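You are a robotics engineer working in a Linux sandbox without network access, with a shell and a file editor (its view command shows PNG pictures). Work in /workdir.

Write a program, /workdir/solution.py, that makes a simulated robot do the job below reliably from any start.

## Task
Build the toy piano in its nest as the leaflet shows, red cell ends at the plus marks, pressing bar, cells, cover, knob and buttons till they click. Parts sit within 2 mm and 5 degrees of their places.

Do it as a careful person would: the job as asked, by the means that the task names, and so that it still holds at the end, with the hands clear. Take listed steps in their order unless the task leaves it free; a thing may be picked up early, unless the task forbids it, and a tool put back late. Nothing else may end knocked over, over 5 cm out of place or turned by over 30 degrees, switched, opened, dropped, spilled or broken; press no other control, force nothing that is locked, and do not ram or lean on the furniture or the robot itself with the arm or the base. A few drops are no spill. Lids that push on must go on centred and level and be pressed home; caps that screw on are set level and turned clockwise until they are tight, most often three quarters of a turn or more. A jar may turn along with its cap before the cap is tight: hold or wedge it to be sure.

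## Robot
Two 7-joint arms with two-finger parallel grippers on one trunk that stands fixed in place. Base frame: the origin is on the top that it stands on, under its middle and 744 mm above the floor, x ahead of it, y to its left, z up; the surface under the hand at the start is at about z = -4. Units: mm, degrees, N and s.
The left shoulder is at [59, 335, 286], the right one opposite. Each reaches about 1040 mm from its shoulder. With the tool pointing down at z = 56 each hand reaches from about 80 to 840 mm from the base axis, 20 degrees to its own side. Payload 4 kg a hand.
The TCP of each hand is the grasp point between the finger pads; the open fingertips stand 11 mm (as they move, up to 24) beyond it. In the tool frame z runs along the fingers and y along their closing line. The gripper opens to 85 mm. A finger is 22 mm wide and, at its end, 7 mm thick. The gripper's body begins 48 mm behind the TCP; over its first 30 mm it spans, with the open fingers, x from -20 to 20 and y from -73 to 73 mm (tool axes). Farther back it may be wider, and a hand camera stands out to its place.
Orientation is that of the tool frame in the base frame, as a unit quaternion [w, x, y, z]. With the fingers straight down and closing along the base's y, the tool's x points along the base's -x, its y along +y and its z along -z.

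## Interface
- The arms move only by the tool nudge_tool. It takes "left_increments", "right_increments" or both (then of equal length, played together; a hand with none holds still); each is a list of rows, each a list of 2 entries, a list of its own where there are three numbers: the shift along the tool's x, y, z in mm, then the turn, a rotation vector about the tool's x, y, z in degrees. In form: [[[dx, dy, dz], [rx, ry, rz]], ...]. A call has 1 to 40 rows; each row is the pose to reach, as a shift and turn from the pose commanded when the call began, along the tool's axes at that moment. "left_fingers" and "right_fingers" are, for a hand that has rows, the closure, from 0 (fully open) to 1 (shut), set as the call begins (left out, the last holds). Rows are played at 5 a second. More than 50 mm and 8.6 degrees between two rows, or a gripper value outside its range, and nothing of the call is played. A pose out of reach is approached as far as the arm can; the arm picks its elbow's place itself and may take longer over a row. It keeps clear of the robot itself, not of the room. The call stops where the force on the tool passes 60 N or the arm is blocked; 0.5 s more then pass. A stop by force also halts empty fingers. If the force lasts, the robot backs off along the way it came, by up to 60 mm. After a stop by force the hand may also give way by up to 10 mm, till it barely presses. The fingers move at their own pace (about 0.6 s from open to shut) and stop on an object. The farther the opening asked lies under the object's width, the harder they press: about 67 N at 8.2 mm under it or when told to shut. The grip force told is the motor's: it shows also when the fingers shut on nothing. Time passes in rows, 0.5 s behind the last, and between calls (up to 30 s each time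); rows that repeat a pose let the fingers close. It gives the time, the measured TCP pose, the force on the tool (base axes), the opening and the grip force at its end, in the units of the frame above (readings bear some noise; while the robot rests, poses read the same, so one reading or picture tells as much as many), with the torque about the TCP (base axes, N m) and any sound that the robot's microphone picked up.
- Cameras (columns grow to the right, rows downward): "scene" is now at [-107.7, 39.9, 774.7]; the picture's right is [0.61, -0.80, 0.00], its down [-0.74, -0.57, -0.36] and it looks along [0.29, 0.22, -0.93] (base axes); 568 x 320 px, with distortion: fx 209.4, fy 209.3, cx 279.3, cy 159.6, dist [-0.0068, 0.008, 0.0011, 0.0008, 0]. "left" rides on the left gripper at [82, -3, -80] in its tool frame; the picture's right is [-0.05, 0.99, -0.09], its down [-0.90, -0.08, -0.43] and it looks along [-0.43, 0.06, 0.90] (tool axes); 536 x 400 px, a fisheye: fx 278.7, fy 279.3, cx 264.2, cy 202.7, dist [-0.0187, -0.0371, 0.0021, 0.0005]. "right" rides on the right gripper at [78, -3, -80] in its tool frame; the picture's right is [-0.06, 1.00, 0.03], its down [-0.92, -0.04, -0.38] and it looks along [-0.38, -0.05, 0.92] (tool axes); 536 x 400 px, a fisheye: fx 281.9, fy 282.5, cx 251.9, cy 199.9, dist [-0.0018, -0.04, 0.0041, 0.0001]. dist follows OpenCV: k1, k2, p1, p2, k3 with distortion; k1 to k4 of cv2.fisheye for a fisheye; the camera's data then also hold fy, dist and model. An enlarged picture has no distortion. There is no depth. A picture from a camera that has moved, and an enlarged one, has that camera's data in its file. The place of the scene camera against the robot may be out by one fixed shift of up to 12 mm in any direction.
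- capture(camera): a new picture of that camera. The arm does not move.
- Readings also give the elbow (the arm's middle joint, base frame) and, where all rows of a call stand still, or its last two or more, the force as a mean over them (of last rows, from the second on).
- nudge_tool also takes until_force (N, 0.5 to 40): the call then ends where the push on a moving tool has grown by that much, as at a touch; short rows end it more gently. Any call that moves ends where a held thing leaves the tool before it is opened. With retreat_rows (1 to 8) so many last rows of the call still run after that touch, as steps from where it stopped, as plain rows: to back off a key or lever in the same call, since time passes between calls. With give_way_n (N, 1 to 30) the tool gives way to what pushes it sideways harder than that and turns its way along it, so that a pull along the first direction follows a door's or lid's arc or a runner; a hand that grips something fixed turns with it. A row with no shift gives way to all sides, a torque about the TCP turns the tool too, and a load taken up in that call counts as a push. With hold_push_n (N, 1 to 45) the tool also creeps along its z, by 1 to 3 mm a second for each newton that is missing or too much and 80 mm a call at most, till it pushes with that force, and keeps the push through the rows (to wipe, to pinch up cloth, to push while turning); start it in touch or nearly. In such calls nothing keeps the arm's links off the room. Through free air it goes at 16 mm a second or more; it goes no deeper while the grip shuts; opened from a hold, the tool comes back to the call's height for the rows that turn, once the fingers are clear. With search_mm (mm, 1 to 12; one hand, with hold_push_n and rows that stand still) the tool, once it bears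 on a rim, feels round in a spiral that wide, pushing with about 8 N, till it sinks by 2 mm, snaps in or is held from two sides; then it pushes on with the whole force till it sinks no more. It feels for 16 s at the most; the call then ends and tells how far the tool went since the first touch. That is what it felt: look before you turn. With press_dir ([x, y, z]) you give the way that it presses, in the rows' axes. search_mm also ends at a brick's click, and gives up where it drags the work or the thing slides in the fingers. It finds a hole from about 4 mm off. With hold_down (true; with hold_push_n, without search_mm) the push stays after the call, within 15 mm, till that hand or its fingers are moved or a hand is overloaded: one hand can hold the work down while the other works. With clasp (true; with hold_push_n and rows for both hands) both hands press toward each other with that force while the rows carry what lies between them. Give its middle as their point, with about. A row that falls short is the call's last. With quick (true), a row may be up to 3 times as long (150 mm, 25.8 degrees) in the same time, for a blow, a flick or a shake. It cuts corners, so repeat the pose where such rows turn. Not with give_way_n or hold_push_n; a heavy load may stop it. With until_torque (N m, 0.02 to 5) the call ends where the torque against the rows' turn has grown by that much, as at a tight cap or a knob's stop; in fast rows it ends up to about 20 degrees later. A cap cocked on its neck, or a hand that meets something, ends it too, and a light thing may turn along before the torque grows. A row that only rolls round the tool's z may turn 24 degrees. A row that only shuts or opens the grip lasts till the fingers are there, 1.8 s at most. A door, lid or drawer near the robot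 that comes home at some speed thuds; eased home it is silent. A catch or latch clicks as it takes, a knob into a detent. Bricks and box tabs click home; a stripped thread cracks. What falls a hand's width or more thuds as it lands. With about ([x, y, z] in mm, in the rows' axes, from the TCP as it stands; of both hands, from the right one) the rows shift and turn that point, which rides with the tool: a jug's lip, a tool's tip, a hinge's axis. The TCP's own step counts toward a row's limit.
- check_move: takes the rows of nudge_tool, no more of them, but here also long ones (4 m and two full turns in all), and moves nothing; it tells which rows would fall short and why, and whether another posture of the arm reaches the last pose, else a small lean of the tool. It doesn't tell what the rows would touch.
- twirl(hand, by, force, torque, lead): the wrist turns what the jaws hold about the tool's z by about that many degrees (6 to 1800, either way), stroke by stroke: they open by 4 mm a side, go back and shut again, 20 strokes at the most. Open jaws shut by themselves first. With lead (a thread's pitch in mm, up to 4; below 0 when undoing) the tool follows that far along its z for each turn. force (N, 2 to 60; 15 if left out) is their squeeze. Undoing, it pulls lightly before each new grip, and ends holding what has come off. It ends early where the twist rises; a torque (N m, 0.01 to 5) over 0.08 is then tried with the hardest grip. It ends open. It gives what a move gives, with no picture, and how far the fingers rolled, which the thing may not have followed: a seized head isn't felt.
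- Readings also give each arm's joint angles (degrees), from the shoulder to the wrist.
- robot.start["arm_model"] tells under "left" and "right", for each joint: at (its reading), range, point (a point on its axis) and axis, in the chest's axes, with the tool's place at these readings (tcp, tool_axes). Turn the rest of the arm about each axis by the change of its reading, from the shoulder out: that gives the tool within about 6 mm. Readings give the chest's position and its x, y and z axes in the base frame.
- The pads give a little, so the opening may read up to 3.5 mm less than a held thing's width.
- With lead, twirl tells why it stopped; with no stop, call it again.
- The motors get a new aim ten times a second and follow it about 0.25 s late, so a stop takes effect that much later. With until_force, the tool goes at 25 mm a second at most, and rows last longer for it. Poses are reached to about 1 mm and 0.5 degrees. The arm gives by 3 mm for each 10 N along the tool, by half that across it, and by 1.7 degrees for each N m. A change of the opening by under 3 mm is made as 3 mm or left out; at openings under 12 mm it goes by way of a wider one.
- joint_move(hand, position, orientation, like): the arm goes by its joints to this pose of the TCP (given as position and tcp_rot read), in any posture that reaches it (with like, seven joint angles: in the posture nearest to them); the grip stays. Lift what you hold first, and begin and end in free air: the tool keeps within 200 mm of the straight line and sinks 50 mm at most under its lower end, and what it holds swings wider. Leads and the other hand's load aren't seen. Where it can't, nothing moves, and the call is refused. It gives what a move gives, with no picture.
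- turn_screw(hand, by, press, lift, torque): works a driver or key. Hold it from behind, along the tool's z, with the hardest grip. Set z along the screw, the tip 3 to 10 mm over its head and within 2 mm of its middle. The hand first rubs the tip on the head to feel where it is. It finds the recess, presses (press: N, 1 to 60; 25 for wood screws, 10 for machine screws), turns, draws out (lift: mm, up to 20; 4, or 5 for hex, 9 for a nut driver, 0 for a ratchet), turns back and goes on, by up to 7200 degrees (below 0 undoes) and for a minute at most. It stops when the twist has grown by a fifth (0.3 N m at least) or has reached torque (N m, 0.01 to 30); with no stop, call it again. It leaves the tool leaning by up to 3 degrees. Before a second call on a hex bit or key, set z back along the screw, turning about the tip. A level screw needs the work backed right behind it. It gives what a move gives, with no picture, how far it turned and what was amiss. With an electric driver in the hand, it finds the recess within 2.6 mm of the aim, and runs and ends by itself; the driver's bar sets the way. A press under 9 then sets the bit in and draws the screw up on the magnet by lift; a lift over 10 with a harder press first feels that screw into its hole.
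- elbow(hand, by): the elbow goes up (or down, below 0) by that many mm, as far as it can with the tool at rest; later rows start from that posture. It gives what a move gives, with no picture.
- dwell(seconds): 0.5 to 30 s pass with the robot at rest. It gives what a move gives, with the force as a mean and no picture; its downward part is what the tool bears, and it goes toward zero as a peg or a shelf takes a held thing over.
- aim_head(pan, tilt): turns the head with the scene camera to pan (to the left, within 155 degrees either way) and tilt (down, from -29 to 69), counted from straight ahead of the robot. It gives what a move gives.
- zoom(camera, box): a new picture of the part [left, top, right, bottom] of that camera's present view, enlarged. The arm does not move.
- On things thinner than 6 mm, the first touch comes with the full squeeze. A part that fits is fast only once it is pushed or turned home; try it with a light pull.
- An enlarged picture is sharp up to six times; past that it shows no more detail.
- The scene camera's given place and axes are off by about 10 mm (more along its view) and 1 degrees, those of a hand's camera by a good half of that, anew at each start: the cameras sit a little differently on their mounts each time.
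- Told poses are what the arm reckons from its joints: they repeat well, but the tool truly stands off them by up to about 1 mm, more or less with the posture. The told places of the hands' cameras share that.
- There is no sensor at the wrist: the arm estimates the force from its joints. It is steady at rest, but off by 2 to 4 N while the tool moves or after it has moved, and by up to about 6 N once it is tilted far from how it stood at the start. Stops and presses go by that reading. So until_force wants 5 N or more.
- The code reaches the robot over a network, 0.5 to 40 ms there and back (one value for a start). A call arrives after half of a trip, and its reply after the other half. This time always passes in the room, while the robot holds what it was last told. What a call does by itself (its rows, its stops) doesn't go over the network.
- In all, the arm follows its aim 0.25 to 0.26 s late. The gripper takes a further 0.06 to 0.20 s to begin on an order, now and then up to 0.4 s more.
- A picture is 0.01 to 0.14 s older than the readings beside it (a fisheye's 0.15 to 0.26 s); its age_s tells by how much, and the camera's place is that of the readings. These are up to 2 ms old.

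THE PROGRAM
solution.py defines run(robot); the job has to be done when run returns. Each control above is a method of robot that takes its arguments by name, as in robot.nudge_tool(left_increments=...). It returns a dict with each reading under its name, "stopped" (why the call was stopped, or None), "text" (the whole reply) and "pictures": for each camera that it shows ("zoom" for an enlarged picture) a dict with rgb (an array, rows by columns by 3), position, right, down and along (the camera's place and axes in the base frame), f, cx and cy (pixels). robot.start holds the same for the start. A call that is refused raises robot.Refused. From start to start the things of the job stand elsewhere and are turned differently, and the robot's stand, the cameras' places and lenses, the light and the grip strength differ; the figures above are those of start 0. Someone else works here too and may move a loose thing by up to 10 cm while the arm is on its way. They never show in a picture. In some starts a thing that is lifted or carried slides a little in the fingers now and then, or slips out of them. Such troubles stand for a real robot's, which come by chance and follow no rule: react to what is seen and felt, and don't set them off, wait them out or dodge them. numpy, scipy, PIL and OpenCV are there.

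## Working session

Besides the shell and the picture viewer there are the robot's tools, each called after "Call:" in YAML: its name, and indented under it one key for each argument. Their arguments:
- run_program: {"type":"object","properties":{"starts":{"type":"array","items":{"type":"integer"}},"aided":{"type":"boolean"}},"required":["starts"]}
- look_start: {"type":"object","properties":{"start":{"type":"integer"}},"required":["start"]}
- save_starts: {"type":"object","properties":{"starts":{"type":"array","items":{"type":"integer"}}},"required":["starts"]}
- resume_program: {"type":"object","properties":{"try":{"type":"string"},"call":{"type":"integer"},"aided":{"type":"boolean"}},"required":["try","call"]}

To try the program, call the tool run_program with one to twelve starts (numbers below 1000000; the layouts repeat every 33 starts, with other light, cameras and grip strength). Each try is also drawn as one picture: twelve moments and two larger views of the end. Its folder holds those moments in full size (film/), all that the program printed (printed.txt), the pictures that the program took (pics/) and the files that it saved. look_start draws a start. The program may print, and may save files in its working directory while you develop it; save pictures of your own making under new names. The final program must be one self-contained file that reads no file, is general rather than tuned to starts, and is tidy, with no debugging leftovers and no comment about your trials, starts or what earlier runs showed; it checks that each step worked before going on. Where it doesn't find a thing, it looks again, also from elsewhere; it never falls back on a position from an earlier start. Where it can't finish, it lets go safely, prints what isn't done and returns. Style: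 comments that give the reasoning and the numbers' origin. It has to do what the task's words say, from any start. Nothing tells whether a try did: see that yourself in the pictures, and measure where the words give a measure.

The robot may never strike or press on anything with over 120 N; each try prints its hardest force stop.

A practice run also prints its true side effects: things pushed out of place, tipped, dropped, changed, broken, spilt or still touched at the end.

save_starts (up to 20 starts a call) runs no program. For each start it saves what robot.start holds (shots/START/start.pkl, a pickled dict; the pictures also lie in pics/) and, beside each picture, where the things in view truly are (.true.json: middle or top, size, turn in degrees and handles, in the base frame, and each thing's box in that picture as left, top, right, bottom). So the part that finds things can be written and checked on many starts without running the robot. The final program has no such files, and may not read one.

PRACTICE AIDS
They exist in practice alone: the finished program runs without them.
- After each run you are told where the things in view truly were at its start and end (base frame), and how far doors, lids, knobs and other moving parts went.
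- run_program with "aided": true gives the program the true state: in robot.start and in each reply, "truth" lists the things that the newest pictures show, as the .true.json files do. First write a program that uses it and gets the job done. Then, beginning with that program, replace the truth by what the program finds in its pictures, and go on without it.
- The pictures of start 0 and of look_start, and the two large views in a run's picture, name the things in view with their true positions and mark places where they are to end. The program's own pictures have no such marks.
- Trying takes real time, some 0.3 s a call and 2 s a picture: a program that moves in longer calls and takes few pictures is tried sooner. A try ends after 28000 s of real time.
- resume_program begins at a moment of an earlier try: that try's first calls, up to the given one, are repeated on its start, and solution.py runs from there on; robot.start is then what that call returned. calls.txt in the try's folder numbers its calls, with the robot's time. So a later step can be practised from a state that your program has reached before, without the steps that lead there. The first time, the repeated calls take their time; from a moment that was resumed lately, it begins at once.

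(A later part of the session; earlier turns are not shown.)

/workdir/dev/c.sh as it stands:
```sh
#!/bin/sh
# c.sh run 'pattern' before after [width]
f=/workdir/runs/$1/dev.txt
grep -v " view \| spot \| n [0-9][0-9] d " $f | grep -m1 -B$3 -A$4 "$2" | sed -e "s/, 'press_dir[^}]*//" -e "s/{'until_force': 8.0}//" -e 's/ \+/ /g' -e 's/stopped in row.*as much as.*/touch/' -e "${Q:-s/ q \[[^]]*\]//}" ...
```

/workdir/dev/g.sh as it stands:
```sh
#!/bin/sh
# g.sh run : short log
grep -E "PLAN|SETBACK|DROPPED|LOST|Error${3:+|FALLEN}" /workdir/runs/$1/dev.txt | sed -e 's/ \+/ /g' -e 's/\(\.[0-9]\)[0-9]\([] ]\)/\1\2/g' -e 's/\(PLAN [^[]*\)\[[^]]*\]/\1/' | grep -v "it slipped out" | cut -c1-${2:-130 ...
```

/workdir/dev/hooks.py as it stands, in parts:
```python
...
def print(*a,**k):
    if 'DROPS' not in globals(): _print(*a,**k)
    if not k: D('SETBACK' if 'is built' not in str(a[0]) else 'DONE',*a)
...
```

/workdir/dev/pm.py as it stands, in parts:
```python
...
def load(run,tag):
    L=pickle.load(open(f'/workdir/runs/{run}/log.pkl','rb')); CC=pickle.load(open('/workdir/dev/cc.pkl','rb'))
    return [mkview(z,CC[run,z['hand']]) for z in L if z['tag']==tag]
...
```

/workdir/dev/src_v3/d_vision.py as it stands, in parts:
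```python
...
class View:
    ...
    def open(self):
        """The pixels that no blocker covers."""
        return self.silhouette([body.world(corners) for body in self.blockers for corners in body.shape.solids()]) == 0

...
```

Call:
run_program:
  starts: [299,300,301,302,303,304]
  aided: true

```text
start 299: the simulator could not run this start; take another

start 300: the simulator could not run this start; take another

start 301: the simulator could not run this start; take another

start 302: the simulator could not run this start; take another

start 303: the simulator could not run this start; take another

start 304: the simulator could not run this start; take another
```

```bash
cd /workdir && uptime && ls -d runs/06[7-9]* runs/07* 2>/dev/null | tail -9; ls runs/068_start299 2>/dev/null | head; df -h /workdir | tail -1; free -m | head -2; tail -3 /tmp/opts.py; python -m py_compile solution.py && wc -l solution.py; ls dev/final_v*
```

```text
 19:16:51 up  1:41,  0 users,  load average: 0.01, 0.58, 1.13
runs/067_start296
runs/067_start297
runs/067_start298
runs/068_start299
runs/068_start300
runs/068_start301
runs/068_start302
runs/068_start303
runs/068_start304
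ck105.pkl
ck123.pkl
ck158.pkl
ck195.pkl
ck230.pkl
ck262.pkl
ck289.pkl
ck322.pkl
ck336.pkl
ck349.pkl
/dev/vda        252G   17G   65G  21% /
               total        used        free      shared  buff/cache   available
Mem:            3983         341        3666          13         199        3642

DROPS=["speaker","cell","red button","green button","knob","teal key"]; SHARE=(0.8,1.05); GOON=1
3034 solution.py
dev/final_v1.py
dev/final_v3.py
```

```bash
cd /workdir && for s in 299 300 301 302 303 304; do echo "== $s $(ls runs/068_start$s | grep -v ^ck | tr '\n' ' ') $(du -sh runs/068_start$s | cut -f1)"; tail -1 runs/068_start$s/dev.txt | cut -c1-100; done; dev/g.sh 068_start299 120 | tail -22
```

```text
== 299 dev.txt pics printed.txt solution.py  155M
1601.8    c780 nudge l move<feel<take 5 {'until_force': 8.0} p [159.6, 0.7, 35.7] F [0.6, 0.7, 1.2] 
== 300 dev.txt pics printed.txt solution.py  158M
1540.7   spot 246 key bar 0.27[  53 -683] 0.26[  63 -735]
== 301 dev.txt pics printed.txt solution.py  184M
1532.7    c803 nudge l press<press_till_click<insert 6 {'hold_push_n': 15.0, 'press_dir': [-0.0, 0.0
== 302 dev.txt pics printed.txt solution.py  155M
1404.7 PLAN cell 2 [493.8  314.62  10.73] tilt 0 left Pinch [24  0  0] 14.3 90 0 147 sp8 loc [  5. 1
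== 303 dev.txt pics printed.txt solution.py  155M
1506.5    c758 nudge r move<feel<insert 23 {'until_force': 8.0} p [368.2, -19.1, 75.3] F [2.2, 1.1, 
== 304 dev.txt pics printed.txt solution.py  164M
1525.5  view 215 right look_from<examine<advance
 692.7 PLAN teal key  tilt 1 left Grip [ 0 -22] 8.1 90 0 0 sp8 loc [-282. 38. -1.] yaw 95 sl -0 lean 1 
 708.4 DROPPED teal key
 733.7 PLAN teal key  tilt 1 right Grip [ 0 -22] 8.1 90 0 6 sp8 loc [-27. -15. 33.] yaw 13 sl -0 lean -0 
 800.6 PLAN blue key  tilt 1 left Grip [ 0 -22] 8.1 90 0 0 sp8 loc [-333. 267. -5.] yaw -112 sl -0 lean 0 
 827.0 PLAN blue key  tilt 0 left Grip [ 0 -22] 8.1 270 0 8 sp8 loc [-311. 259. -4.] yaw -108 sl -0 lean -0 
 885.8 PLAN purple key  tilt 1 left Grip [ 0 -22] 8.1 90 0 0 sp8 loc [-493. 59. -1.] yaw 15 sl -0 lean -1 
 926.8 PLAN pink key  tilt 0 left Grip [ 0 -22] 8.1 90 13 21 sp8 loc [-221. -139. -4.] yaw 117 sl 4 lean -0 
 975.4 PLAN key bar  tilt 0 left Grip [28 0] 14 0 0 30 sp8 loc [ 16. 215. 7.] yaw 173 sl 55 lean 0 
1036.0 PLAN speaker  tilt 3 right Grip [0 0] 39.6 0 13 33 sp8 loc [457. 179. -6.] yaw 94 sl 4 lean 0 
1073.8 DROPPED speaker
1096.1 PLAN speaker  tilt 5 left Grip [0 0] 39.6 0 13 14 sp8 loc [-116. 112. 3.] yaw 87 sl 4 lean 1 
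1166.6 PLAN cell 1  tilt 0 right Grip [0 0] 50.4 270 0 50 sp8 loc [302. 74. 4.] yaw -179 sl -0 lean -0 ('ASIDE', array([
1204.7 PLAN cell 1  tilt 0 right Grip [0 0] 14.3 0 0 0 sp8 loc [ -88. -153. -5.] yaw -176 sl -0 lean -0 
1226.2 DROPPED cell 1
1259.5 PLAN cell 1  tilt 1 left Pinch [24 0 0] 14.3 90 20 42 sp8 loc [-50. 58. 6.] yaw -22 sl 5 lean 8 
1333.6 PLAN cell 1  tilt 0 left Grip [0 0] 14.3 0 0 0 sp8 loc [-254. 14. -1.] yaw 124 sl -0 lean -0 
1387.4 PLAN cell 2  tilt 0 right Grip [0 0] 14.3 0 0 10 sp8 loc [456. 5. -4.] yaw 57 sl -0 lean -0 
1408.6 DROPPED cell 2
1441.3 PLAN cell 2  tilt 0 right Pinch [0 0 0] 50.4 -90 45 113 sp8 loc [18. 90. 4.] yaw 2 sl 0 lean -0 
1504.9 PLAN cell 2  tilt 0 left Grip [0 0] 14.3 0 0 6 sp8 loc [-255. 13. -1.] yaw -176 sl -0 lean -0 
1558.8 PLAN cell 3  tilt 0 left Grip [0 0] 50.4 90 0 72 sp8 loc [215. 73. 5.] yaw -179 sl -0 lean 0 ('ASIDE', array([160
1594.9 PLAN cell 3  tilt 0 left Grip [0 0] 14.3 180 0 0 sp8 loc [ -88. -153. -5.] yaw -176 sl -0 lean 0 
```

```bash
cd /workdir && cat > dev/gd.sh <<'E'
#!/bin/sh
# gd.sh run : only what follows drops
/workdir/dev/g.sh $1 ${2:-125} $3 | awk '/DROPPED/{p=$3" "$4; sub(/ $/,"",p); print; next} (p!="" && index($0,p)) || /LOST|Error/{print}'
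E
chmod +x dev/gd.sh; for s in 300 301 302 303 304; do echo "== $s"; dev/gd.sh 068_start$s; done
```

```text
== 300
 536.3 DROPPED teal key
 558.9 PLAN teal key  tilt 1 left Grip [ 0 -22] 8.1 90 0 6 sp8 loc [-32. -1. 34.] yaw 45 sl -0 lean -0 
== 301
 489.3 DROPPED teal key
 503.7 PLAN teal key  tilt 5 right Grip [ 0 -22] 8.1 270 13 16 sp8 loc [ 24. -57. 18.] yaw 12 sl 4 lean 2 
 746.9 DROPPED speaker
 764.2 PLAN speaker  tilt 3 left Pinch [0. 0. 6.] 39.6 90 0 17 sp8 loc [-95. 39. 6.] yaw -1 sl 0 lean -7 
 786.3 SETBACK speaker: the fingers closed to 33.2 mm with 4 N on a part 40.5 mm wide
 834.9 DROPPED cell 1
 851.2 SETBACK cell 1: it is not where it was thought to be
 876.6 PLAN cell 1  tilt 0 right Grip [0 0] 14.3 180 0 3 sp8 loc [307. 39. -5.] yaw 107 sl -0 lean 0 
 997.9 DROPPED cell 2
1014.2 SETBACK cell 2: it is not where it was thought to be
1034.9 PLAN cell 2  tilt 1 right Grip [0 0] 14.3 180 0 183 sp8 loc [ 16. 106. 1.] yaw 2 sl -0 lean -0 
1309.5 DROPPED cell 3
1365.0 SETBACK cell 3: it is not where it was thought to be
1382.2 PLAN cell 3  tilt 0 right Pinch [0 0 0] 50.4 90 20 220 sp8 loc [ 11. 233. -0.] yaw -0 sl 0 lean 0 
1442.5 PLAN cell 3  tilt 0 right Grip [0 0] 14.3 180 0 24 sp8 loc [192. 31. -4.] yaw 100 sl -0 lean 0 
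== 302
 476.7 DROPPED teal key
 505.2 PLAN teal key  tilt 1 left Grip [ 0 -22] 8.1 270 0 23 sp8 loc [-12. -38. 34.] yaw -13 sl -0 lean -1 
 832.6 DROPPED speaker
 866.2 PLAN speaker  tilt 18 left Grip [0 0] 39.6 0 20 53 sp8 loc [-95. 31. 12.] yaw -2 sl 7 lean -8 
 934.0 PLAN speaker  tilt 6 left Pinch [0. 0. 6.] 39.6 90 20 41 sp4 loc [-96. 39. 6.] yaw 121 sl 5 lean 5 
 996.7 PLAN speaker  tilt 179 left Pinch [0. 0. 6.] 39.6 90 0 45 sp8 loc [386. -55. -6.] yaw 111 sl 0 lean 0 
1083.5 PLAN speaker  tilt 7 left Grip [0 0] 39.6 0 -13 61 sp8 loc [386. -56. -3.] yaw 109 sl -4 lean 0 
1167.5 DROPPED cell 1
1200.1 SETBACK cell 1: it is not where it was thought to be
1223.8 PLAN cell 1  tilt 0 left Pinch [0 0 0] 50.4 90 0 0 sp8 loc [397. 58. 2.] yaw -163 sl -0 lean -0 
1266.6 PLAN cell 1  tilt 0 left Grip [0 0] 14.3 180 0 8 sp8 loc [380. -32. -3.] yaw -15 sl -0 lean 0 
1342.2 DROPPED cell 2
1358.7 PLAN cell 2  tilt 0 left Pinch [0 0 0] 14.3 90 0 96 sp8 loc [ 5. 100. 1.] yaw -0 sl -0 lean -25 
1382.9 SETBACK cell 2: the fingers met something beside it
1404.7 PLAN cell 2  tilt 0 left Pinch [24 0 0] 14.3 90 0 147 sp8 loc [ 5. 100. 2.] yaw -0 sl 0 lean -25 
== 303
 738.7 DROPPED teal key
 758.3 SETBACK teal key: it is not where it was thought to be
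 773.5 PLAN teal key  tilt 40 left Pinch [ 0 -55 7] 25.8 90 0 34 sp8 loc [-65. 27. 21.] yaw 41 sl -0 lean -20 
 833.1 PLAN teal key  tilt 1 right Grip [ 0 -22] 8.1 90 0 6 sp8 loc [-207. -14. 0.] yaw -179 sl -0 lean 1 
1188.9 DROPPED speaker
1201.8 PLAN speaker  tilt 178 right Pinch [0. 0. 6.] 39.6 90 0 85 sp8 loc [-45. 121. -0.] yaw 95 sl 0 lean -1 
1296.3 PLAN speaker  tilt 5 left Grip [0 0] 39.6 0 0 0 sp8 loc [-208. 10. -2.] yaw -176 sl -0 lean -3 
1396.5 DROPPED cell 1
1441.0 SETBACK cell 1: it is not where it was thought to be
1467.4 PLAN cell 1  tilt 0 right Grip [0 0] 14.3 180 0 0 sp8 loc [269. 122. 2.] yaw -90 sl -0 lean -0 
== 304
 438.9 DROPPED teal key
 463.7 PLAN teal key  tilt 35 right Pinch [ 0 -55 7] 25.8 -90 45 68 sp8 loc [-81. 27. 21.] yaw -23 sl 0 lean 14 
 496.6 SETBACK teal key: the fingers closed to 28.1 mm with 20 N on a part 24.4 mm wide
 537.2 PLAN teal key  tilt 34 right Pinch [ 0 -55 7] 25.8 -90 45 144 sp8 loc [-81. 26. 21.] yaw -23 sl 1 lean 14 
 571.8 SETBACK teal key: the fingers closed to 28.1 mm with 20 N on a part 24.4 mm wide
 602.4 PLAN teal key  tilt 34 left Pinch [ 0 -75 7] 25.8 90 0 165 sp8 loc [-81. 27. 21.] yaw -23 sl 0 lean -5 
 620.7 SETBACK teal key: the fingers closed to 28.8 mm with 19 N on a part 24.4 mm wide
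 648.6 PLAN teal key  tilt 38 left Pinch [ 0 -22 7] 13.7 90 0 199 sp8 loc [-81. 27. 22.] yaw -25 sl -0 lean 28 
 667.3 SETBACK teal key: the fingers met something beside it
 694.4 PLAN teal key  tilt 17 right Grip [ 0 -22] 8.1 270 0 36 sp8 loc [-75. 28. 22.] yaw -23 sl -0 lean -1 
 948.0 DROPPED speaker
 959.6 SETBACK speaker: it is not where it was thought to be
 982.9 PLAN speaker  tilt 3 left Grip [0 0] 39.6 0 -13 98 sp8 loc [-15. 117. 1.] yaw -142 sl -4 lean 0 
1090.6 DROPPED cell 1
1106.4 PLAN cell 1  tilt 0 left Pinch [24 0 0] 14.3 90 0 66 sp8 loc [-17. 105. -3.] yaw -175 sl -0 lean 25 
1123.4 SETBACK cell 1: the fingers met something beside it
1142.3 PLAN cell 1  tilt 1 left Pinch [-24 0 0] 14.3 90 0 114 sp8 loc [-17. 105. -3.] yaw -176 sl -0 lean 0 
1164.4 SETBACK cell 1: the fingers met something beside it
1182.1 PLAN cell 1  tilt 2 left Grip [0 0] 14.3 0 13 238 sp8 loc [-17. 105. -3.] yaw -176 sl 2 lean 0 
1201.2 SETBACK cell 1: the fingers met something beside it
1215.7 PLAN cell 1  tilt 2 left Pinch [0 0 0] 50.4 -90 0 171 sp8 loc [-17. 105. -3.] yaw -176 sl 6 lean 10 
1236.6 SETBACK cell 1: the fingers met something beside it
1251.8 PLAN cell 1  tilt 2 left Grip [0 0] 14.3 0 13 396 sp8 loc [-17. 105. -3.] yaw -176 sl 2 lean 0 
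1274.8 SETBACK cell 1: the fingers met something beside it
1289.9 PLAN cell 1  tilt 2 left Pinch [-12 0 0] 14.3 90 45 302 sp8 loc [-17. 105. -3.] yaw -176 sl 6 lean 8 
1318.9 SETBACK cell 1: the fingers met something beside it
1338.9 PLAN cell 1  tilt 1 right Grip [0 0] 50.4 270 20 310 sp8 loc [-17. 105. -3.] yaw -176 sl 4 lean 1 ('ASIDE', array([335
1410.1 PLAN cell 1  tilt 1 right Grip [0 0] 14.3 180 0 0 sp8 loc [205. 17. -4.] yaw -167 sl -0 lean 0 
1516.8 DROPPED cell 2
```

```bash
cd /workdir && dev/g.sh 068_start300 170 1 | tail -n +6 | head -40; ls runs/068_start300/pics | wc -l; cat dev/p.py
```

```text
 431.0 PLAN green key  tilt 1 right Grip [ 0 -72] 25.8 90 0 95 sp8 loc [-305. -32. 0.] yaw 161 sl -0 lean -0 ('ASIDE', array([264.65, 200. , -2.9]))
 456.8 PLAN green key  tilt 2 right Grip [ 0 -22] 8.1 90 0 107 sp8 loc [-303. 45. 0.] yaw 169 sl -0 lean 2 
 494.3 PLAN teal key  tilt 1 right Grip [ 0 -72] 25.8 90 0 104 sp8 loc [-236. 146. 1.] yaw 128 sl -0 lean 0 ('ASIDE', array([289.65, 175. , -2.9]))
 520.2 PLAN teal key  tilt 2 right Grip [ 0 -22] 8.1 90 0 104 sp8 loc [-275. 64. -0.] yaw 169 sl -0 lean 2 
 536.3 DROPPED teal key
 558.9 FALLEN #365 teal key [93, 92, 91] sc 0.8 n 621 [316.8 -81.9 42.2] up [-0.0 0.0 1. ] cpu 5 [([267.0, -53.0, 28.0], 1), ([272.0, -81.0, 28.0], 1), ([278.0, -109.0, 2
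 558.9 PLAN teal key  tilt 1 left Grip [ 0 -22] 8.1 90 0 6 sp8 loc [-32. -1. 34.] yaw 45 sl -0 lean -0 
 618.0 PLAN blue key  tilt 1 left Grip [ 0 -22] 8.1 270 0 0 sp8 loc [-291. 285. -4.] yaw 176 sl -0 lean -0 
 666.5 PLAN purple key  tilt 1 left Grip [ 0 -22] 8.1 90 0 111 sp8 loc [-413. 118. -0.] yaw 143 sl -0 lean 1 
 704.5 PLAN pink key  tilt 0 left Grip [ 0 -22] 8.1 90 0 169 sp8 loc [-228. 36. -1.] yaw -12 sl -0 lean 0 
 739.9 SETBACK key bar: it is not where it was thought to be
 754.7 FALLEN #454 key bar [138, 137, 136] sc 0.7 n 1176 [559.7 -75.3 0.4] up [-0.0 -0. 1. ] cpu 7 [([560.0, -75.0, 1.0], 0)]
 754.7 PLAN key bar  tilt 0 SLIDE
 817.0 FALLEN #458 key bar [141, 140, 139] sc 0.4 n 1134 [461.7 224.7 1.4] up [-0.0 0.9 -0.2] cpu 6 []
 817.0 PLAN key bar  tilt 103 left Pinch [0 0 4] 8 90 0 51 sp8 loc [-299. 195. -6.] yaw 179 sl -0 lean -13 
 857.7 FALLEN #488 key bar [145, 144, 143] sc 0.2 n 1140 [408.8 -14.4 26.0] up [-0.1 0.9 -0. ] cpu 8 []
 857.7 SETBACK key bar: it is not where it was thought to be
 879.3 FALLEN #493 key bar [149, 148, 147] sc 0.0 n 1162 [ 419.6 -133.8 8.8] up [0. 0.9 0.4] cpu 6 []
 879.3 SETBACK key bar: it is not where it was thought to be
1075.1 FALLEN #520 key bar [175, 174, 173] sc 0.3 n 1176 [564.0 -72.8 0.4] up [-0. 0.2 0.9] cpu 6 [([561.0, -75.0, 1.0], 0)]
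1075.1 SETBACK key bar: it is not where it was thought to be
1228.1 FALLEN #547 key bar [201, 200, 199] sc 0.2 n 1100 [452.0 201.8 2.8] up [ 0.0 1. -0. ] cpu 6 []
1228.1 SETBACK key bar: it is not where it was thought to be
1463.9 FALLEN #578 key bar [231, 230, 229] sc 0.2 n 879 [190.3 62.8 59.3] up [-0.0 -0.8 0.4] cpu 5 []
1463.9 SETBACK key bar: it is not where it was thought to be
500
# p.py cols size run:index ...   montage of a run's own zoom pictures (index into sorted list, or cNNN = first at/after call)
import sys,glob,cv2,numpy as np
cols,size=int(sys.argv[1]),int(sys.argv[2]); ims=[]
for a in sys.argv[3:]:
    if ':' in a: r,a=a.split(':')
    fs=sorted(glob.glob('runs/%s/pics/*_zoom.png'%r),key=lambda f:int(f.split('/')[-1].split('_')[0]))
    f=fs[int(a)] if a[0]!='c' else [f for f in fs if int(f.split('/')[-1].split('_')[0])>=int(a[1:])][0]
    im=cv2.resize(cv2.imread(f),(size,size),interpolation=cv2.INTER_AREA)
    cv2.putText(im,r[-3:]+' '+f.split('/')[-1][:-9],(3,16),0,0.6,(0,255,255),2); ims.append(im)
while len(ims)%cols: ims.append(ims[0]*0)
cv2.imwrite('v/a.png',np.vstack([np.hstack(ims[i:i+cols]) for i in range(0,len(ims),cols)]))
```

```bash
cd /workdir && dev/c.sh 068_start300 "SLIDE" 0 14 170; grep -n "key bar" runs/068_start300/dev.txt | grep spot | head -12 | cut -c1-120; python - <<'E'
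import json
for t in json.load(open('/workdir/shots/3/pics/000_scene.true.json'))['things']:
    if any(k in t['name'] for k in ('bar','rack','leaf','base','nest')): print({k:t[k] for k in t if k not in('box',)})
E
grep PARTS runs/068_start300/dev.txt | sed 's/.*button.\]//'; grep -n " view 13[5-8] " -B1 runs/068_start300/dev.txt | cut -c1-60
```

```text
 754.7 PLAN key bar [559.7 -75.33 0.45] tilt 0 SLIDE
 769.5 c436 l fly<travel<finger_on 22 p [557.1, -79.0, 72.5] F [-1.0, -1.1, 0.1] o 0.0 35.2 
 771.4 c437 elbow l travel<finger_on<slide_out 0 p [557.2, -79.3, 71.9] F [-1.1, -1.5, 1.3] o 0.0 34.8 {'left hand out of reach, approached as far as the arm can': 'row 1
 772.5 c438 l move<fly<travel 3 p [557.4, -79.1, 71.8] F [-0.8, -1.3, 1.7] o 0.0 35.2 
 774.8 c439 l move<feel<finger_on 9 p [557.3, -80.0, 40.2] F [-0.2, -1.5, 1.5] o 0.0 35.3 
 777.5 c440 l move<feel<finger_on 10 p [557.9, -80.0, 29.3] F [0.3, -1.6, 2.4] o 0.0 34.8 STOP touch
 779.2 c441 l press<slide_out<advance 6 {'hold_push_n': 10.0} p [558.4, -80.9, 29.2] F [-1.0, 0.2, 10.0] o 0.0 35.0 
 785.8 c442 l drag<slide_out<advance 30 {'hold_push_n': 10.0} p [542.9, 3.6, 29.3] F [0.3, -6.1, 8.6] o 0.0 34.8 
 792.3 c443 l drag<slide_out<advance 30 {'hold_push_n': 10.0} p [523.6, 97.0, 21.0] F [0.4, -4.7, 7.9] o 0.0 34.8 
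 798.8 c444 l drag<slide_out<advance 30 {'hold_push_n': 10.0} p [506.8, 184.0, 21.0] F [0.6, -3.8, 10.3] o 0.0 35.0 
 803.3 c445 l drag<slide_out<advance 20 {'hold_push_n': 10.0} p [496.2, 242.1, 20.9] F [-0.5, -5.2, 11.3] o 0.0 35.0 
 805.0 c446 l move<slide_out<advance 6 p [493.6, 245.0, 40.8] F [-0.6, -1.9, -1.6] o 0.0 35.1 
 805.0 TRY ck446 key bar astray
 808.2 c447 l fly<travel<look_from 13 p [495.8, 200.1, 193.0] F [-0.2, -0.5, 0.2] o 85.2 0.1 
 811.6 c449 l fly<travel<look_from 14 p [508.3, 214.6, 194.3] F [-1.3, -2.2, -0.6] o 85.2 0.0 
140:  86.1   spot 14 key bar 0.80[553 -77] 0.75[553 -78] 0.69[553 -77]
828: 739.9   spot 134 key bar 0.31[560 -76] 0.31[560 -77]
830: 739.9   spot 135 key bar 0.43[558 -66] 0.37[ 440 -118] 0.37[546   8] 0.29[648  96]
842: 754.7   spot 138 key bar 0.42[438 -96] 0.38[560 -62] 0.32[422 -22] 0.26[424 -42] 0.26[ 574 -108] 0.25[554  -8] 0.21
864: 817.0   spot 141 key bar 0.33[472 237] 0.30[470 233] 0.29[460 305] 0.27[482 175] 0.27[472 217] 0.26[456 301] 0.26[4
912: 857.7   spot 146 key bar 0.29[528  29] 0.36[532 -13] 0.38[542 -71] 0.28[218   1]
924: 879.3   spot 150 key bar 0.45[550 -71] 0.26[384 -35] 0.31[432  -7] 0.31[ 408 -247] 0.36[ 566 -141] 0.30[ 354 -257] 
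931: 891.1   spot 151 key bar 0.31[ 388 -248] 0.27[  36 -426]
936: 896.3   spot 152 key bar 0.28[220 256] 0.24[398 -26]
940: 899.7   spot 153 key bar 0.27[157  84] 0.31[ 199 -122]
945: 906.5   spot 154 key bar 0.39[555 -58] 0.34[547 -12] 0.33[469 188] 0.34[ 571 -126] 0.29[553 -30] 0.32[657  48] 0.28
949: 911.3   spot 155 key bar 0.48[ 310 -426] 0.37[ 302 -412] 0.42[ 568 -160] 0.32[ 282 -362] 0.31[ 336 -482]
{'name': 'key bar', 'centre': [555.0, -75.0, 9.0], 'size': [250.0, 14.0, 8.0], 'yaw': 97.0, 'tilt': 4, 'foot_top_z': [-3.0, 22.0]}
 [0.0, 0.0, 0.0] 1.0253740632450288 [ 324.08 -114.02    7.42] -79.04509877723338
828- 739.9   spot 134 key bar 0.31[560 -76] 0.31[560 -77]
829: 739.9  view 135 left look_about<settle<inspect
--
835- 748.9    c430 nudge l move<fly<travel 3  p [430.0, -55.
836: 748.9  view 136 left look_from<examine<advance
837- 752.4    c432 nudge l fly<travel<look_from 13  p [570.2
838: 752.4  view 137 left look_from<examine<advance
839- 754.7    c434 nudge l fly<travel<look_from 8  p [520.3,
840: 754.7  view 138 left look_from<examine<advance
```

```bash
cd /workdir && ls runs/068_start300/pics | head -4; python dev/p.py 3 450 068_start300:14 134 136 138 141 175
```

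```text
000_left.json
000_left.png
000_right.json
000_right.png
```

View /workdir/v/a.png

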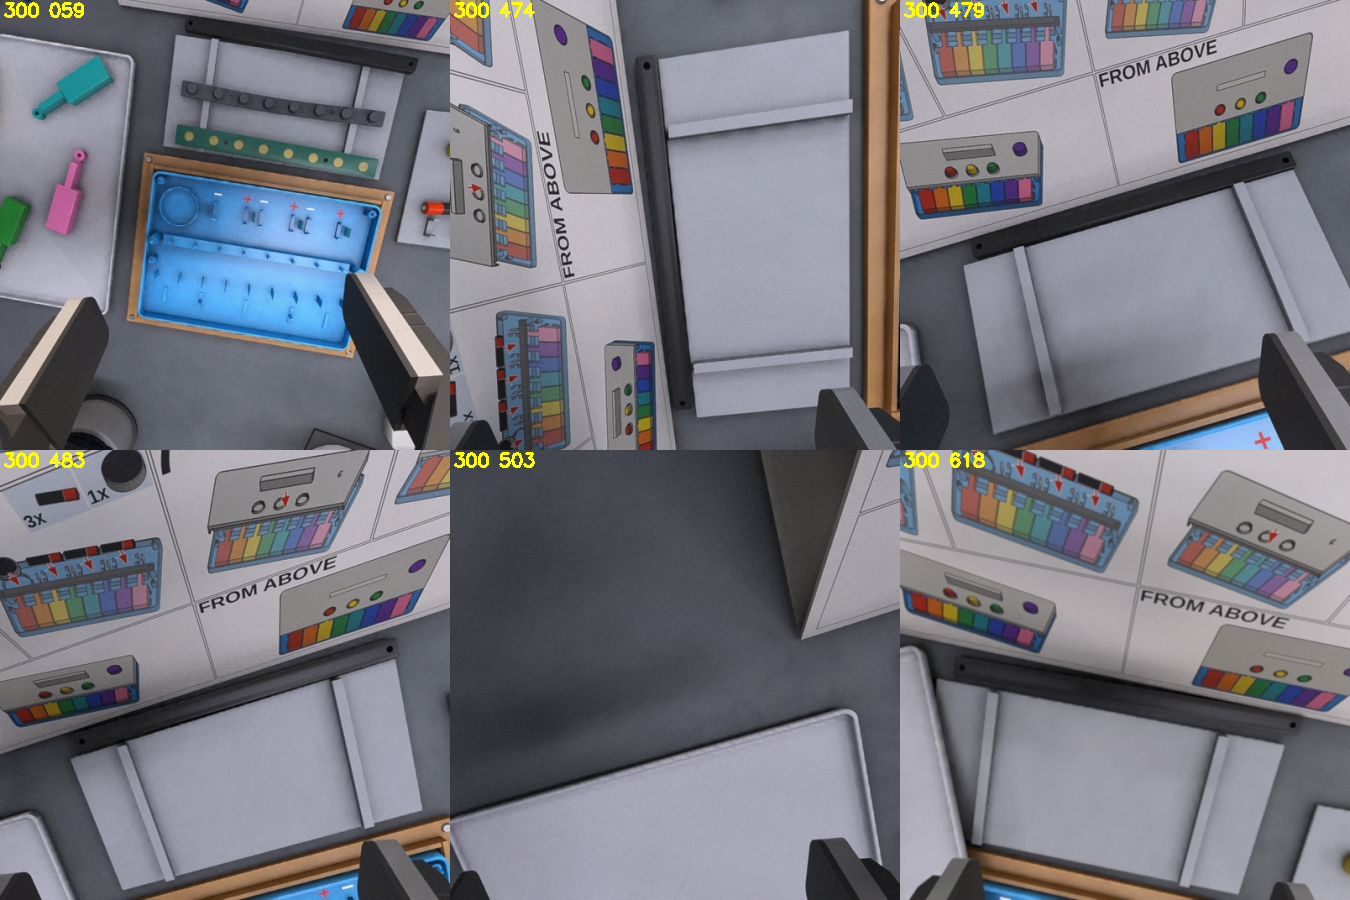

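```bash
cd /workdir && grep " view " runs/068_start300/dev.txt | awk '$3>=24 && $3<=48' | grep "inspect\|take" | cut -c1-70; sed -n 21,86p src/j_plan.py; grep -l SLIDE runs/0[3-6]*/dev.txt | while read f; do echo $f $(grep SLIDE $f | cut -c8-25); done | tail -20; python dev/p.py 3 450 068_start300:26 27 38 39 40 4
```

```text
 192.8  view 25 left look_from<inspect<advance
 200.4  view 26 left take<advance<install
 234.9  view 35 left look_from<inspect<advance
 243.7  view 36 left take<advance<install
 289.1  view 45 left look_from<inspect<advance
 294.7  view 46 left take<advance<install
def finger_points(opening):
    """Points all over the last 30 mm of both fingers: the pads, and the links behind them."""
    x, y, up = (a.ravel() for a in np.meshgrid(np.linspace(-1, 1, 14), span(1, 0.2), (0, 4, 7.5, 12.5, 18, 24, 30)))
    pads = np.column_stack([10 * x, np.copysign(opening / 2, y) + 6.6 * y, fingertip(opening) - up])
    links = pads * (0.8, 1, 1) + np.outer(y * np.interp(up, (7.5, 12.5), (4.7, 6.6)), Y)
    return np.vstack([pads, links[up > 7]])


def fingertip_marks(opening):
    """Two slabs just beyond the fingertips, to stand for whatever they have run into."""
    marks = Shape()
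    for y in (-opening / 2 - 6.6, opening / 2):
        marks.box((-8, y, fingertip(opening) - 1), (8, y + 6.6, fingertip(opening) + 3), edges=False)
    return marks


def crowding(T, opening, obstacles):
    """How many of the fingers' points lie in or under these bodies."""
    points = apply(T, finger_points(opening))
    return sum(body.shape.hides(body.local(points), body.local(T[:3, 3] + 1e4 * Z), 0.2).sum() for body in obstacles)


@lru_cache(32)
def finger_skin(opening):
    """Points 1.2 mm apart on both fingers: the pads with their rounded corners, the links, and the knuckles' undersides."""
    x, y, up = np.meshgrid(span(19.2, 1.2), np.arange(0, 17, 1.1), np.arange(0, 41, 1.2))
    pad = (np.hypot(np.maximum(np.abs(x) - 8, 0), np.maximum(3 - up, 0)) < 3.1) & (y < 6.7)
    link = (np.abs(x) < 8.5) & (up > 7) & (y < np.interp(up, (7.5, 12.5), (11.3, 13.3)))
    solid = pad | link | (up > 40)
    skin = solid & ~binary_erosion(solid)
    return np.vstack([np.stack([x, g * (opening / 2 + y), fingertip(opening) - up], axis=-1)[skin] for g in (-1, 1)])


@lru_cache(1)
def reliefs(shape):
    """The shape's heights within 160 mm of its origin, in cells of 0.25 mm, with its outlines grown by 0, 0.5, 1 and 1.5 mm."""
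    heights = np.full((1280, 1280), -99, np.float32)
    for corners in sorted(shape.solids(), key=lambda corners: corners[:, 2].max()):
        cv2.fillConvexPoly(heights, cv2.convexHull(np.int32(corners[:, :2] * 4 + 640.5)), corners[:, 2].max())
    return np.dstack([cv2.dilate(heights, cv2.getStructuringElement(cv2.MORPH_ELLIPSE, (size, size))) for size in (1, 5, 9, 13)])


def tightness(T, opening, piano):
    """A cost for the odds that the piano stops the fingers 1.5 to 3.5 mm short of T. They miss their aim by some 0.7 mm."""
    points = apply(inv(piano.pose) @ T, finger_skin(opening)) / piano.scale
    x, y = np.clip(points[:, :2] * 4 + 640.5, 0, 1279).astype(int).T
    short = (reliefs(piano.shape)[y, x] - points[:, 2:]).max(0)
    return np.interp(short, (1.5, 3.5), (0, 1)) @ (150, 60, 25, 10) + 4 * max(short[0], 0)


def clutter(view, body, T, opening):
    """A cost for the edges that the view shows beside the body, where the fingertips would come down.

    A few millimetres of a cradle outweigh a detour. The edges beside a long part are mostly those of its rack, well below it.
    """
    tip = fingertip(opening)
    profile = ((11.5, -3, 0), (11.5, 7.5, 0), (11.5, -3, 8), (11.5, 7.5, 8), (8.5, 11.5, 8))
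    prints = [apply(T, [(a * x, g * (opening / 2 + y), tip - z) for a in (-1, 1) for x, y, z in profile]) for g in (-1, 1)]
    px = view.f / view.project(body.middle)[1]
    own = view.silhouette([body.world(corners) for corners in body.shape.solids()])
    own = cv2.dilate(own, np.ones((int(3 * px) | 1,) * 2))
    steps, details = (np.count_nonzero(edges & (view.silhouette(prints) > own)) / px for edges in (view.steps, view.details))
    return min(1.5 * steps + 22 * np.sqrt(details), 30 if body.size > 150 else 200)


@dataclass(frozen=True)
runs/041_start229/dev.txt PLAN key bar [573. PLAN key bar [588.
runs/044_start229/dev.txt PLAN key bar [577.
runs/045_start228/dev.txt PLAN key bar [586.
runs/049_start255/dev.txt PLAN key bar [ 496
runs/050_start253/dev.txt PLAN key bar [569. PLAN key bar [568. PLAN key bar [568. PLAN key bar [568. PLAN key bar [568. PLAN key bar [568. PLAN key bar [568. PLAN key bar [567. PLAN key bar [568. PLAN key bar [568. PLAN key bar [567.
runs/051_start253/dev.txt PLAN key bar [569.
runs/068_start300/dev.txt PLAN key bar [559.
```

View /workdir/v/a.png

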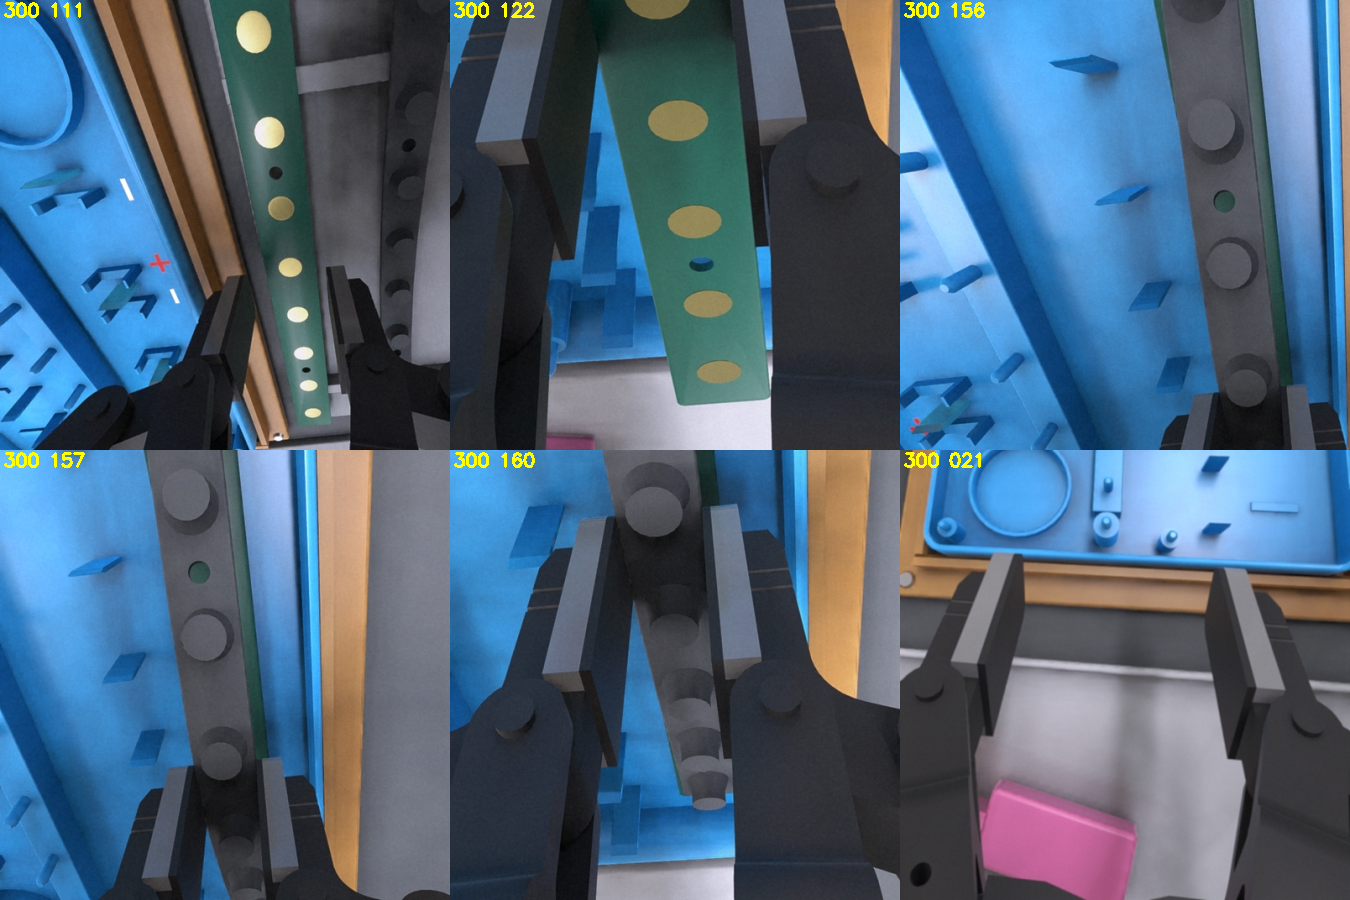

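```bash
cd /workdir && grep -h "FALLEN.*key bar" runs/0[4-6]*/dev.txt | python -c "
import sys,re,numpy as np
T=[];F=[]
for l in sys.stdin:
    sc=float(re.search(r'sc ([\d.]+)',l).group(1)); m=np.array(re.search(r'n \d+ \[([^]]*)\]',l).group(1).split(),float)
    t=re.search(r'\(\[([^]]*)\]',l)
    (T if t and np.linalg.norm(np.array(t.group(1).split(','),float)-m)<3 else F).append(sc)
print('true',sorted(T)); print('false',sorted(F))"; grep -h "drag<" runs/0[45]*/dev.txt | awk '{print}' | sed -e 's/.* p \[/[/' -e 's/ o .*//' | awk 'NR%3==1' | head -8; sed -n 116,123p src/c_models.py; sed -n 16,24p src/f_arm.py; sed -n 146,173p src/f_arm.py; sed -n 194,256p src/i_find.py
```

```text
true [0.23, 0.47, 0.56, 0.6, 0.64, 0.66, 0.71, 0.71, 0.72, 0.72, 0.73, 0.75, 0.75, 0.75, 0.76, 0.76, 0.76, 0.77, 0.77, 0.77, 0.79, 0.79, 0.79, 0.8, 0.81, 0.82, 0.83, 0.86, 0.88, 0.9]
false [0.0, 0.03, 0.06, 0.08, 0.08, 0.1, 0.14, 0.15, 0.18, 0.21, 0.22, 0.24, 0.25, 0.26, 0.27, 0.28, 0.32, 0.32, 0.35, 0.35, 0.41, 0.42, 0.58]
[583.1, 384.5, 31.1] F [0.7, -5.6, 10.8]
[600.6, 657.3, 31.1] F [1.1, -6.5, 10.0]
[610.3, 300.1, 27.8] F [-0.7, -7.8, 10.6]
[564.4, 28.7, 23.9] F [-0.9, -6.2, 9.5]
[568.6, 252.0, 23.9] F [1.3, -5.7, 10.2]
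[566.0, 213.6, 23.8] F [0.0, -6.6, 8.5]
def bar_shape():
    s = Shape(0.6)
    s.box((-122, -7, 0), (122, 7, 8), 1.2, step=1.5)
    for x in (-116, 116):
        s.hole(x, 2.2, 8)
    return s


def hand_pose(heading, tilt):
    """The tool with its camera toward the heading and the fingers leaning that way by tilt."""
    return turn(Z * heading) @ turn(Y * -tilt) @ DOWN


def raised(T, height):
    """The tool moved up by that much, in the plane of its pads."""
    return shift(unit(Z - T[:3, 1] * T[2, 1]) * height) @ T

                    return q, abs(swivel) + max(0, bend - 137) * 3 + max(0, 38 - bend)
        return None

    def strain(self, opening, T, *others):
        """The cost of working at T, infinite unless it and the other poses can be reached."""
        posture = self.posture(T)
        room = self.clearance(T, opening)
        if posture is None or room < -4 or any(self.posture(U) is None for U in others):
            return np.inf
        return posture[1] + max(0, abs(posture[0][6]) - 150) + max(0, 15 - room) + 3 * self.parked

    def balls(self, T, opening=None, load=None):
        """Balls (x, y, z, radius) that fill the fingers, palm, camera and wrist, and mark a load's edges."""
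        opening = self.opening if opening is None else opening
        tip = fingertip(opening)
        rows = [(0, g * y, z, r) for g in (-1, 1) for y, z, r in (
            (opening / 2 + 3, tip - 12, 12), (opening / 2 + 20, tip - 62, 22), (43 + opening / 10, -68, 22))]
        rows += [(0, 0, z, 48) for z in (-100, -170, -240, -310)] + [(80, 0, -90, 30)]
        if load is not None:
            corners = load.world(load.shape.corners())
            rows += [(*p, 0) for p in np.linspace(corners[:4], corners[4:], 5).reshape(-1, 3)]
        rows = np.array(rows, float)
        rows[:, :3] = apply(T, rows[:, :3])
        return rows

    def clearance(self, T, opening=None, load=None):
        """The least gap between the room and the hand, its load or the forearm, which lies above the line to the shoulder."""
        forearm = [(*(self.shoulder + self.wrist(T) * (share, share, 1)), 45) for share in (0.9, 0.8, 0.7)]
def postures(kind):
    """The ways in which a fallen part may lie, each as a shape and a turn from standing upright."""
    # A cell looks the same all round, and the bar the same from below.
    rolls = {CELL: [0], COVER: [0], BAR: range(-60, 120, 30)}.get(kind, range(0, 360, 30))
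    turns = [turn((Y if kind is KEY else X) * roll) for roll in rolls]
    if kind.repeat == ROUND:
        turns = [np.eye(4), DOWN] + [turn(Z * yaw) @ turn(X * tilt) for yaw in range(0, 360, 30) for tilt in (40, 90, 140)]
    # The limp strip may also sag between two things or hang over one.
    bent = [(strip_shape(curl), turn(X * roll)) for curl in (-25, -12, 12, 25) for roll in (0, 180) if kind is STRIP]
    return [(kind.laid, attitude) for attitude in turns] + bent


def fallen(views, part, guess, piano):
    """The part, lying anyhow within some 40 mm of the guess, from views from several sides."""
    kind = part.kind
    level = guess.pose[2, 3] - kind.rest
    roughs = [(rough, view) for view in views
              for rough in outlines(view, kind, part.hue, level, guess.scale, guess.middle, 30) if apart(rough, guess) < 70]
    roughs.sort(key=lambda pair: -pair[0].score * (0.1 + purity(pair[1], kind, part.hue, pair[0])))
    # One dark gap can take all of the first places, so the best match that runs another way (by 8 degrees) counts as well.
    roughs = [(rough, view) for i, (rough, view) in enumerate(roughs)
              if i < 4 or all(abs(rough.pose[:3, 0] @ other.pose[:3, 0]) < 0.99 for other, _ in roughs[:i])]
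    swing = min(1000 / kind.size, 15)
    spread = np.array([4 + 10 * kind.long, 4, 10, 10, 15 if kind is KEY else swing, swing / 2])

    def sought(body, view, heading, share):
        """The least sure direction is the line of sight."""
        axes = shift(body.middle) @ toward(view.eye - body.middle) @ turn(Z * heading)
        return shaken(replace(body, pivot=inv(body.pose) @ axes), views, spread * share)

    def refined(bodies, refit):
        return [refit(centred(body), views, freedom(kind, 2, 2, 8), [piano]) for body in bodies]

    def on_top(body):
        """A dark gap between two things matches best where the part would be sunk in the table."""
        lowest = body.world(np.vstack(body.shape.solids()))[:, 2].min() - (piano.pose[2, 3] - FLOOR_HEIGHT)
        return np.interp(lowest, (-12, -4), (0.4, 1))

    def merit(body):
        """A wrong face may match as well as the right one, but with fewer edges."""
        colour = np.mean([purity(view, kind, part.hue, body) for view in views])
        return (body.score * on_top(body) - 0.45) * np.sqrt(body.count) * min(colour + 0.05, 0.4)

    found = [sought(turned(replace(rough, shape=shape), attitude), view, yaw_of(rough.pose), 1)
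             for (rough, view), (shape, attitude) in itertools.product(roughs[:7] + [(guess, views[0])], postures(kind))]
    found.sort(key=lambda body: -body.score)
    found = sorted(refined([guess] + found[:35], fit), key=merit, reverse=True)[:6]
    # A pose that suits one view may still be off along that view's line of sight.
    found += refined([sought(body, view, yaw_of(body.pose), 0.5) for body in found[:3] for view in views], fit)
    found = refined(sorted(found, key=merit, reverse=True)[:8], partial(best_fit, kind))
    body, marks = max(((body, marks_found(kind, body, views, (1.5, 1.5, 3, 5, 3, 1, 0), [piano])) for body in found),
                      key=lambda pair: merit(pair[0]) * pair[1])
    if kind is CELL:
        body.pose = body.pose @ turn(X * -np.degrees(np.arctan2(body.pose[2, 1], body.pose[2, 2])))
    if kind is BAR and body.pose[:3, 2] @ guess.pose[:3, 2] < -0.5:
        body = turned(body, DOWN)
    colour = max(purity(view, kind, part.hue, body) for view in views)
    # A pose that is mostly hidden has few edges to miss.
    shown = body.count / sum(len(visible_edges(body, view).index) + 1 for view in views)
    score = body.score * marks * on_top(body) * min(colour / 0.3, 1) * min(shown / 0.5, 1)
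    return replace(body, score=score, hue=hue_of(views[0], body, part))
```

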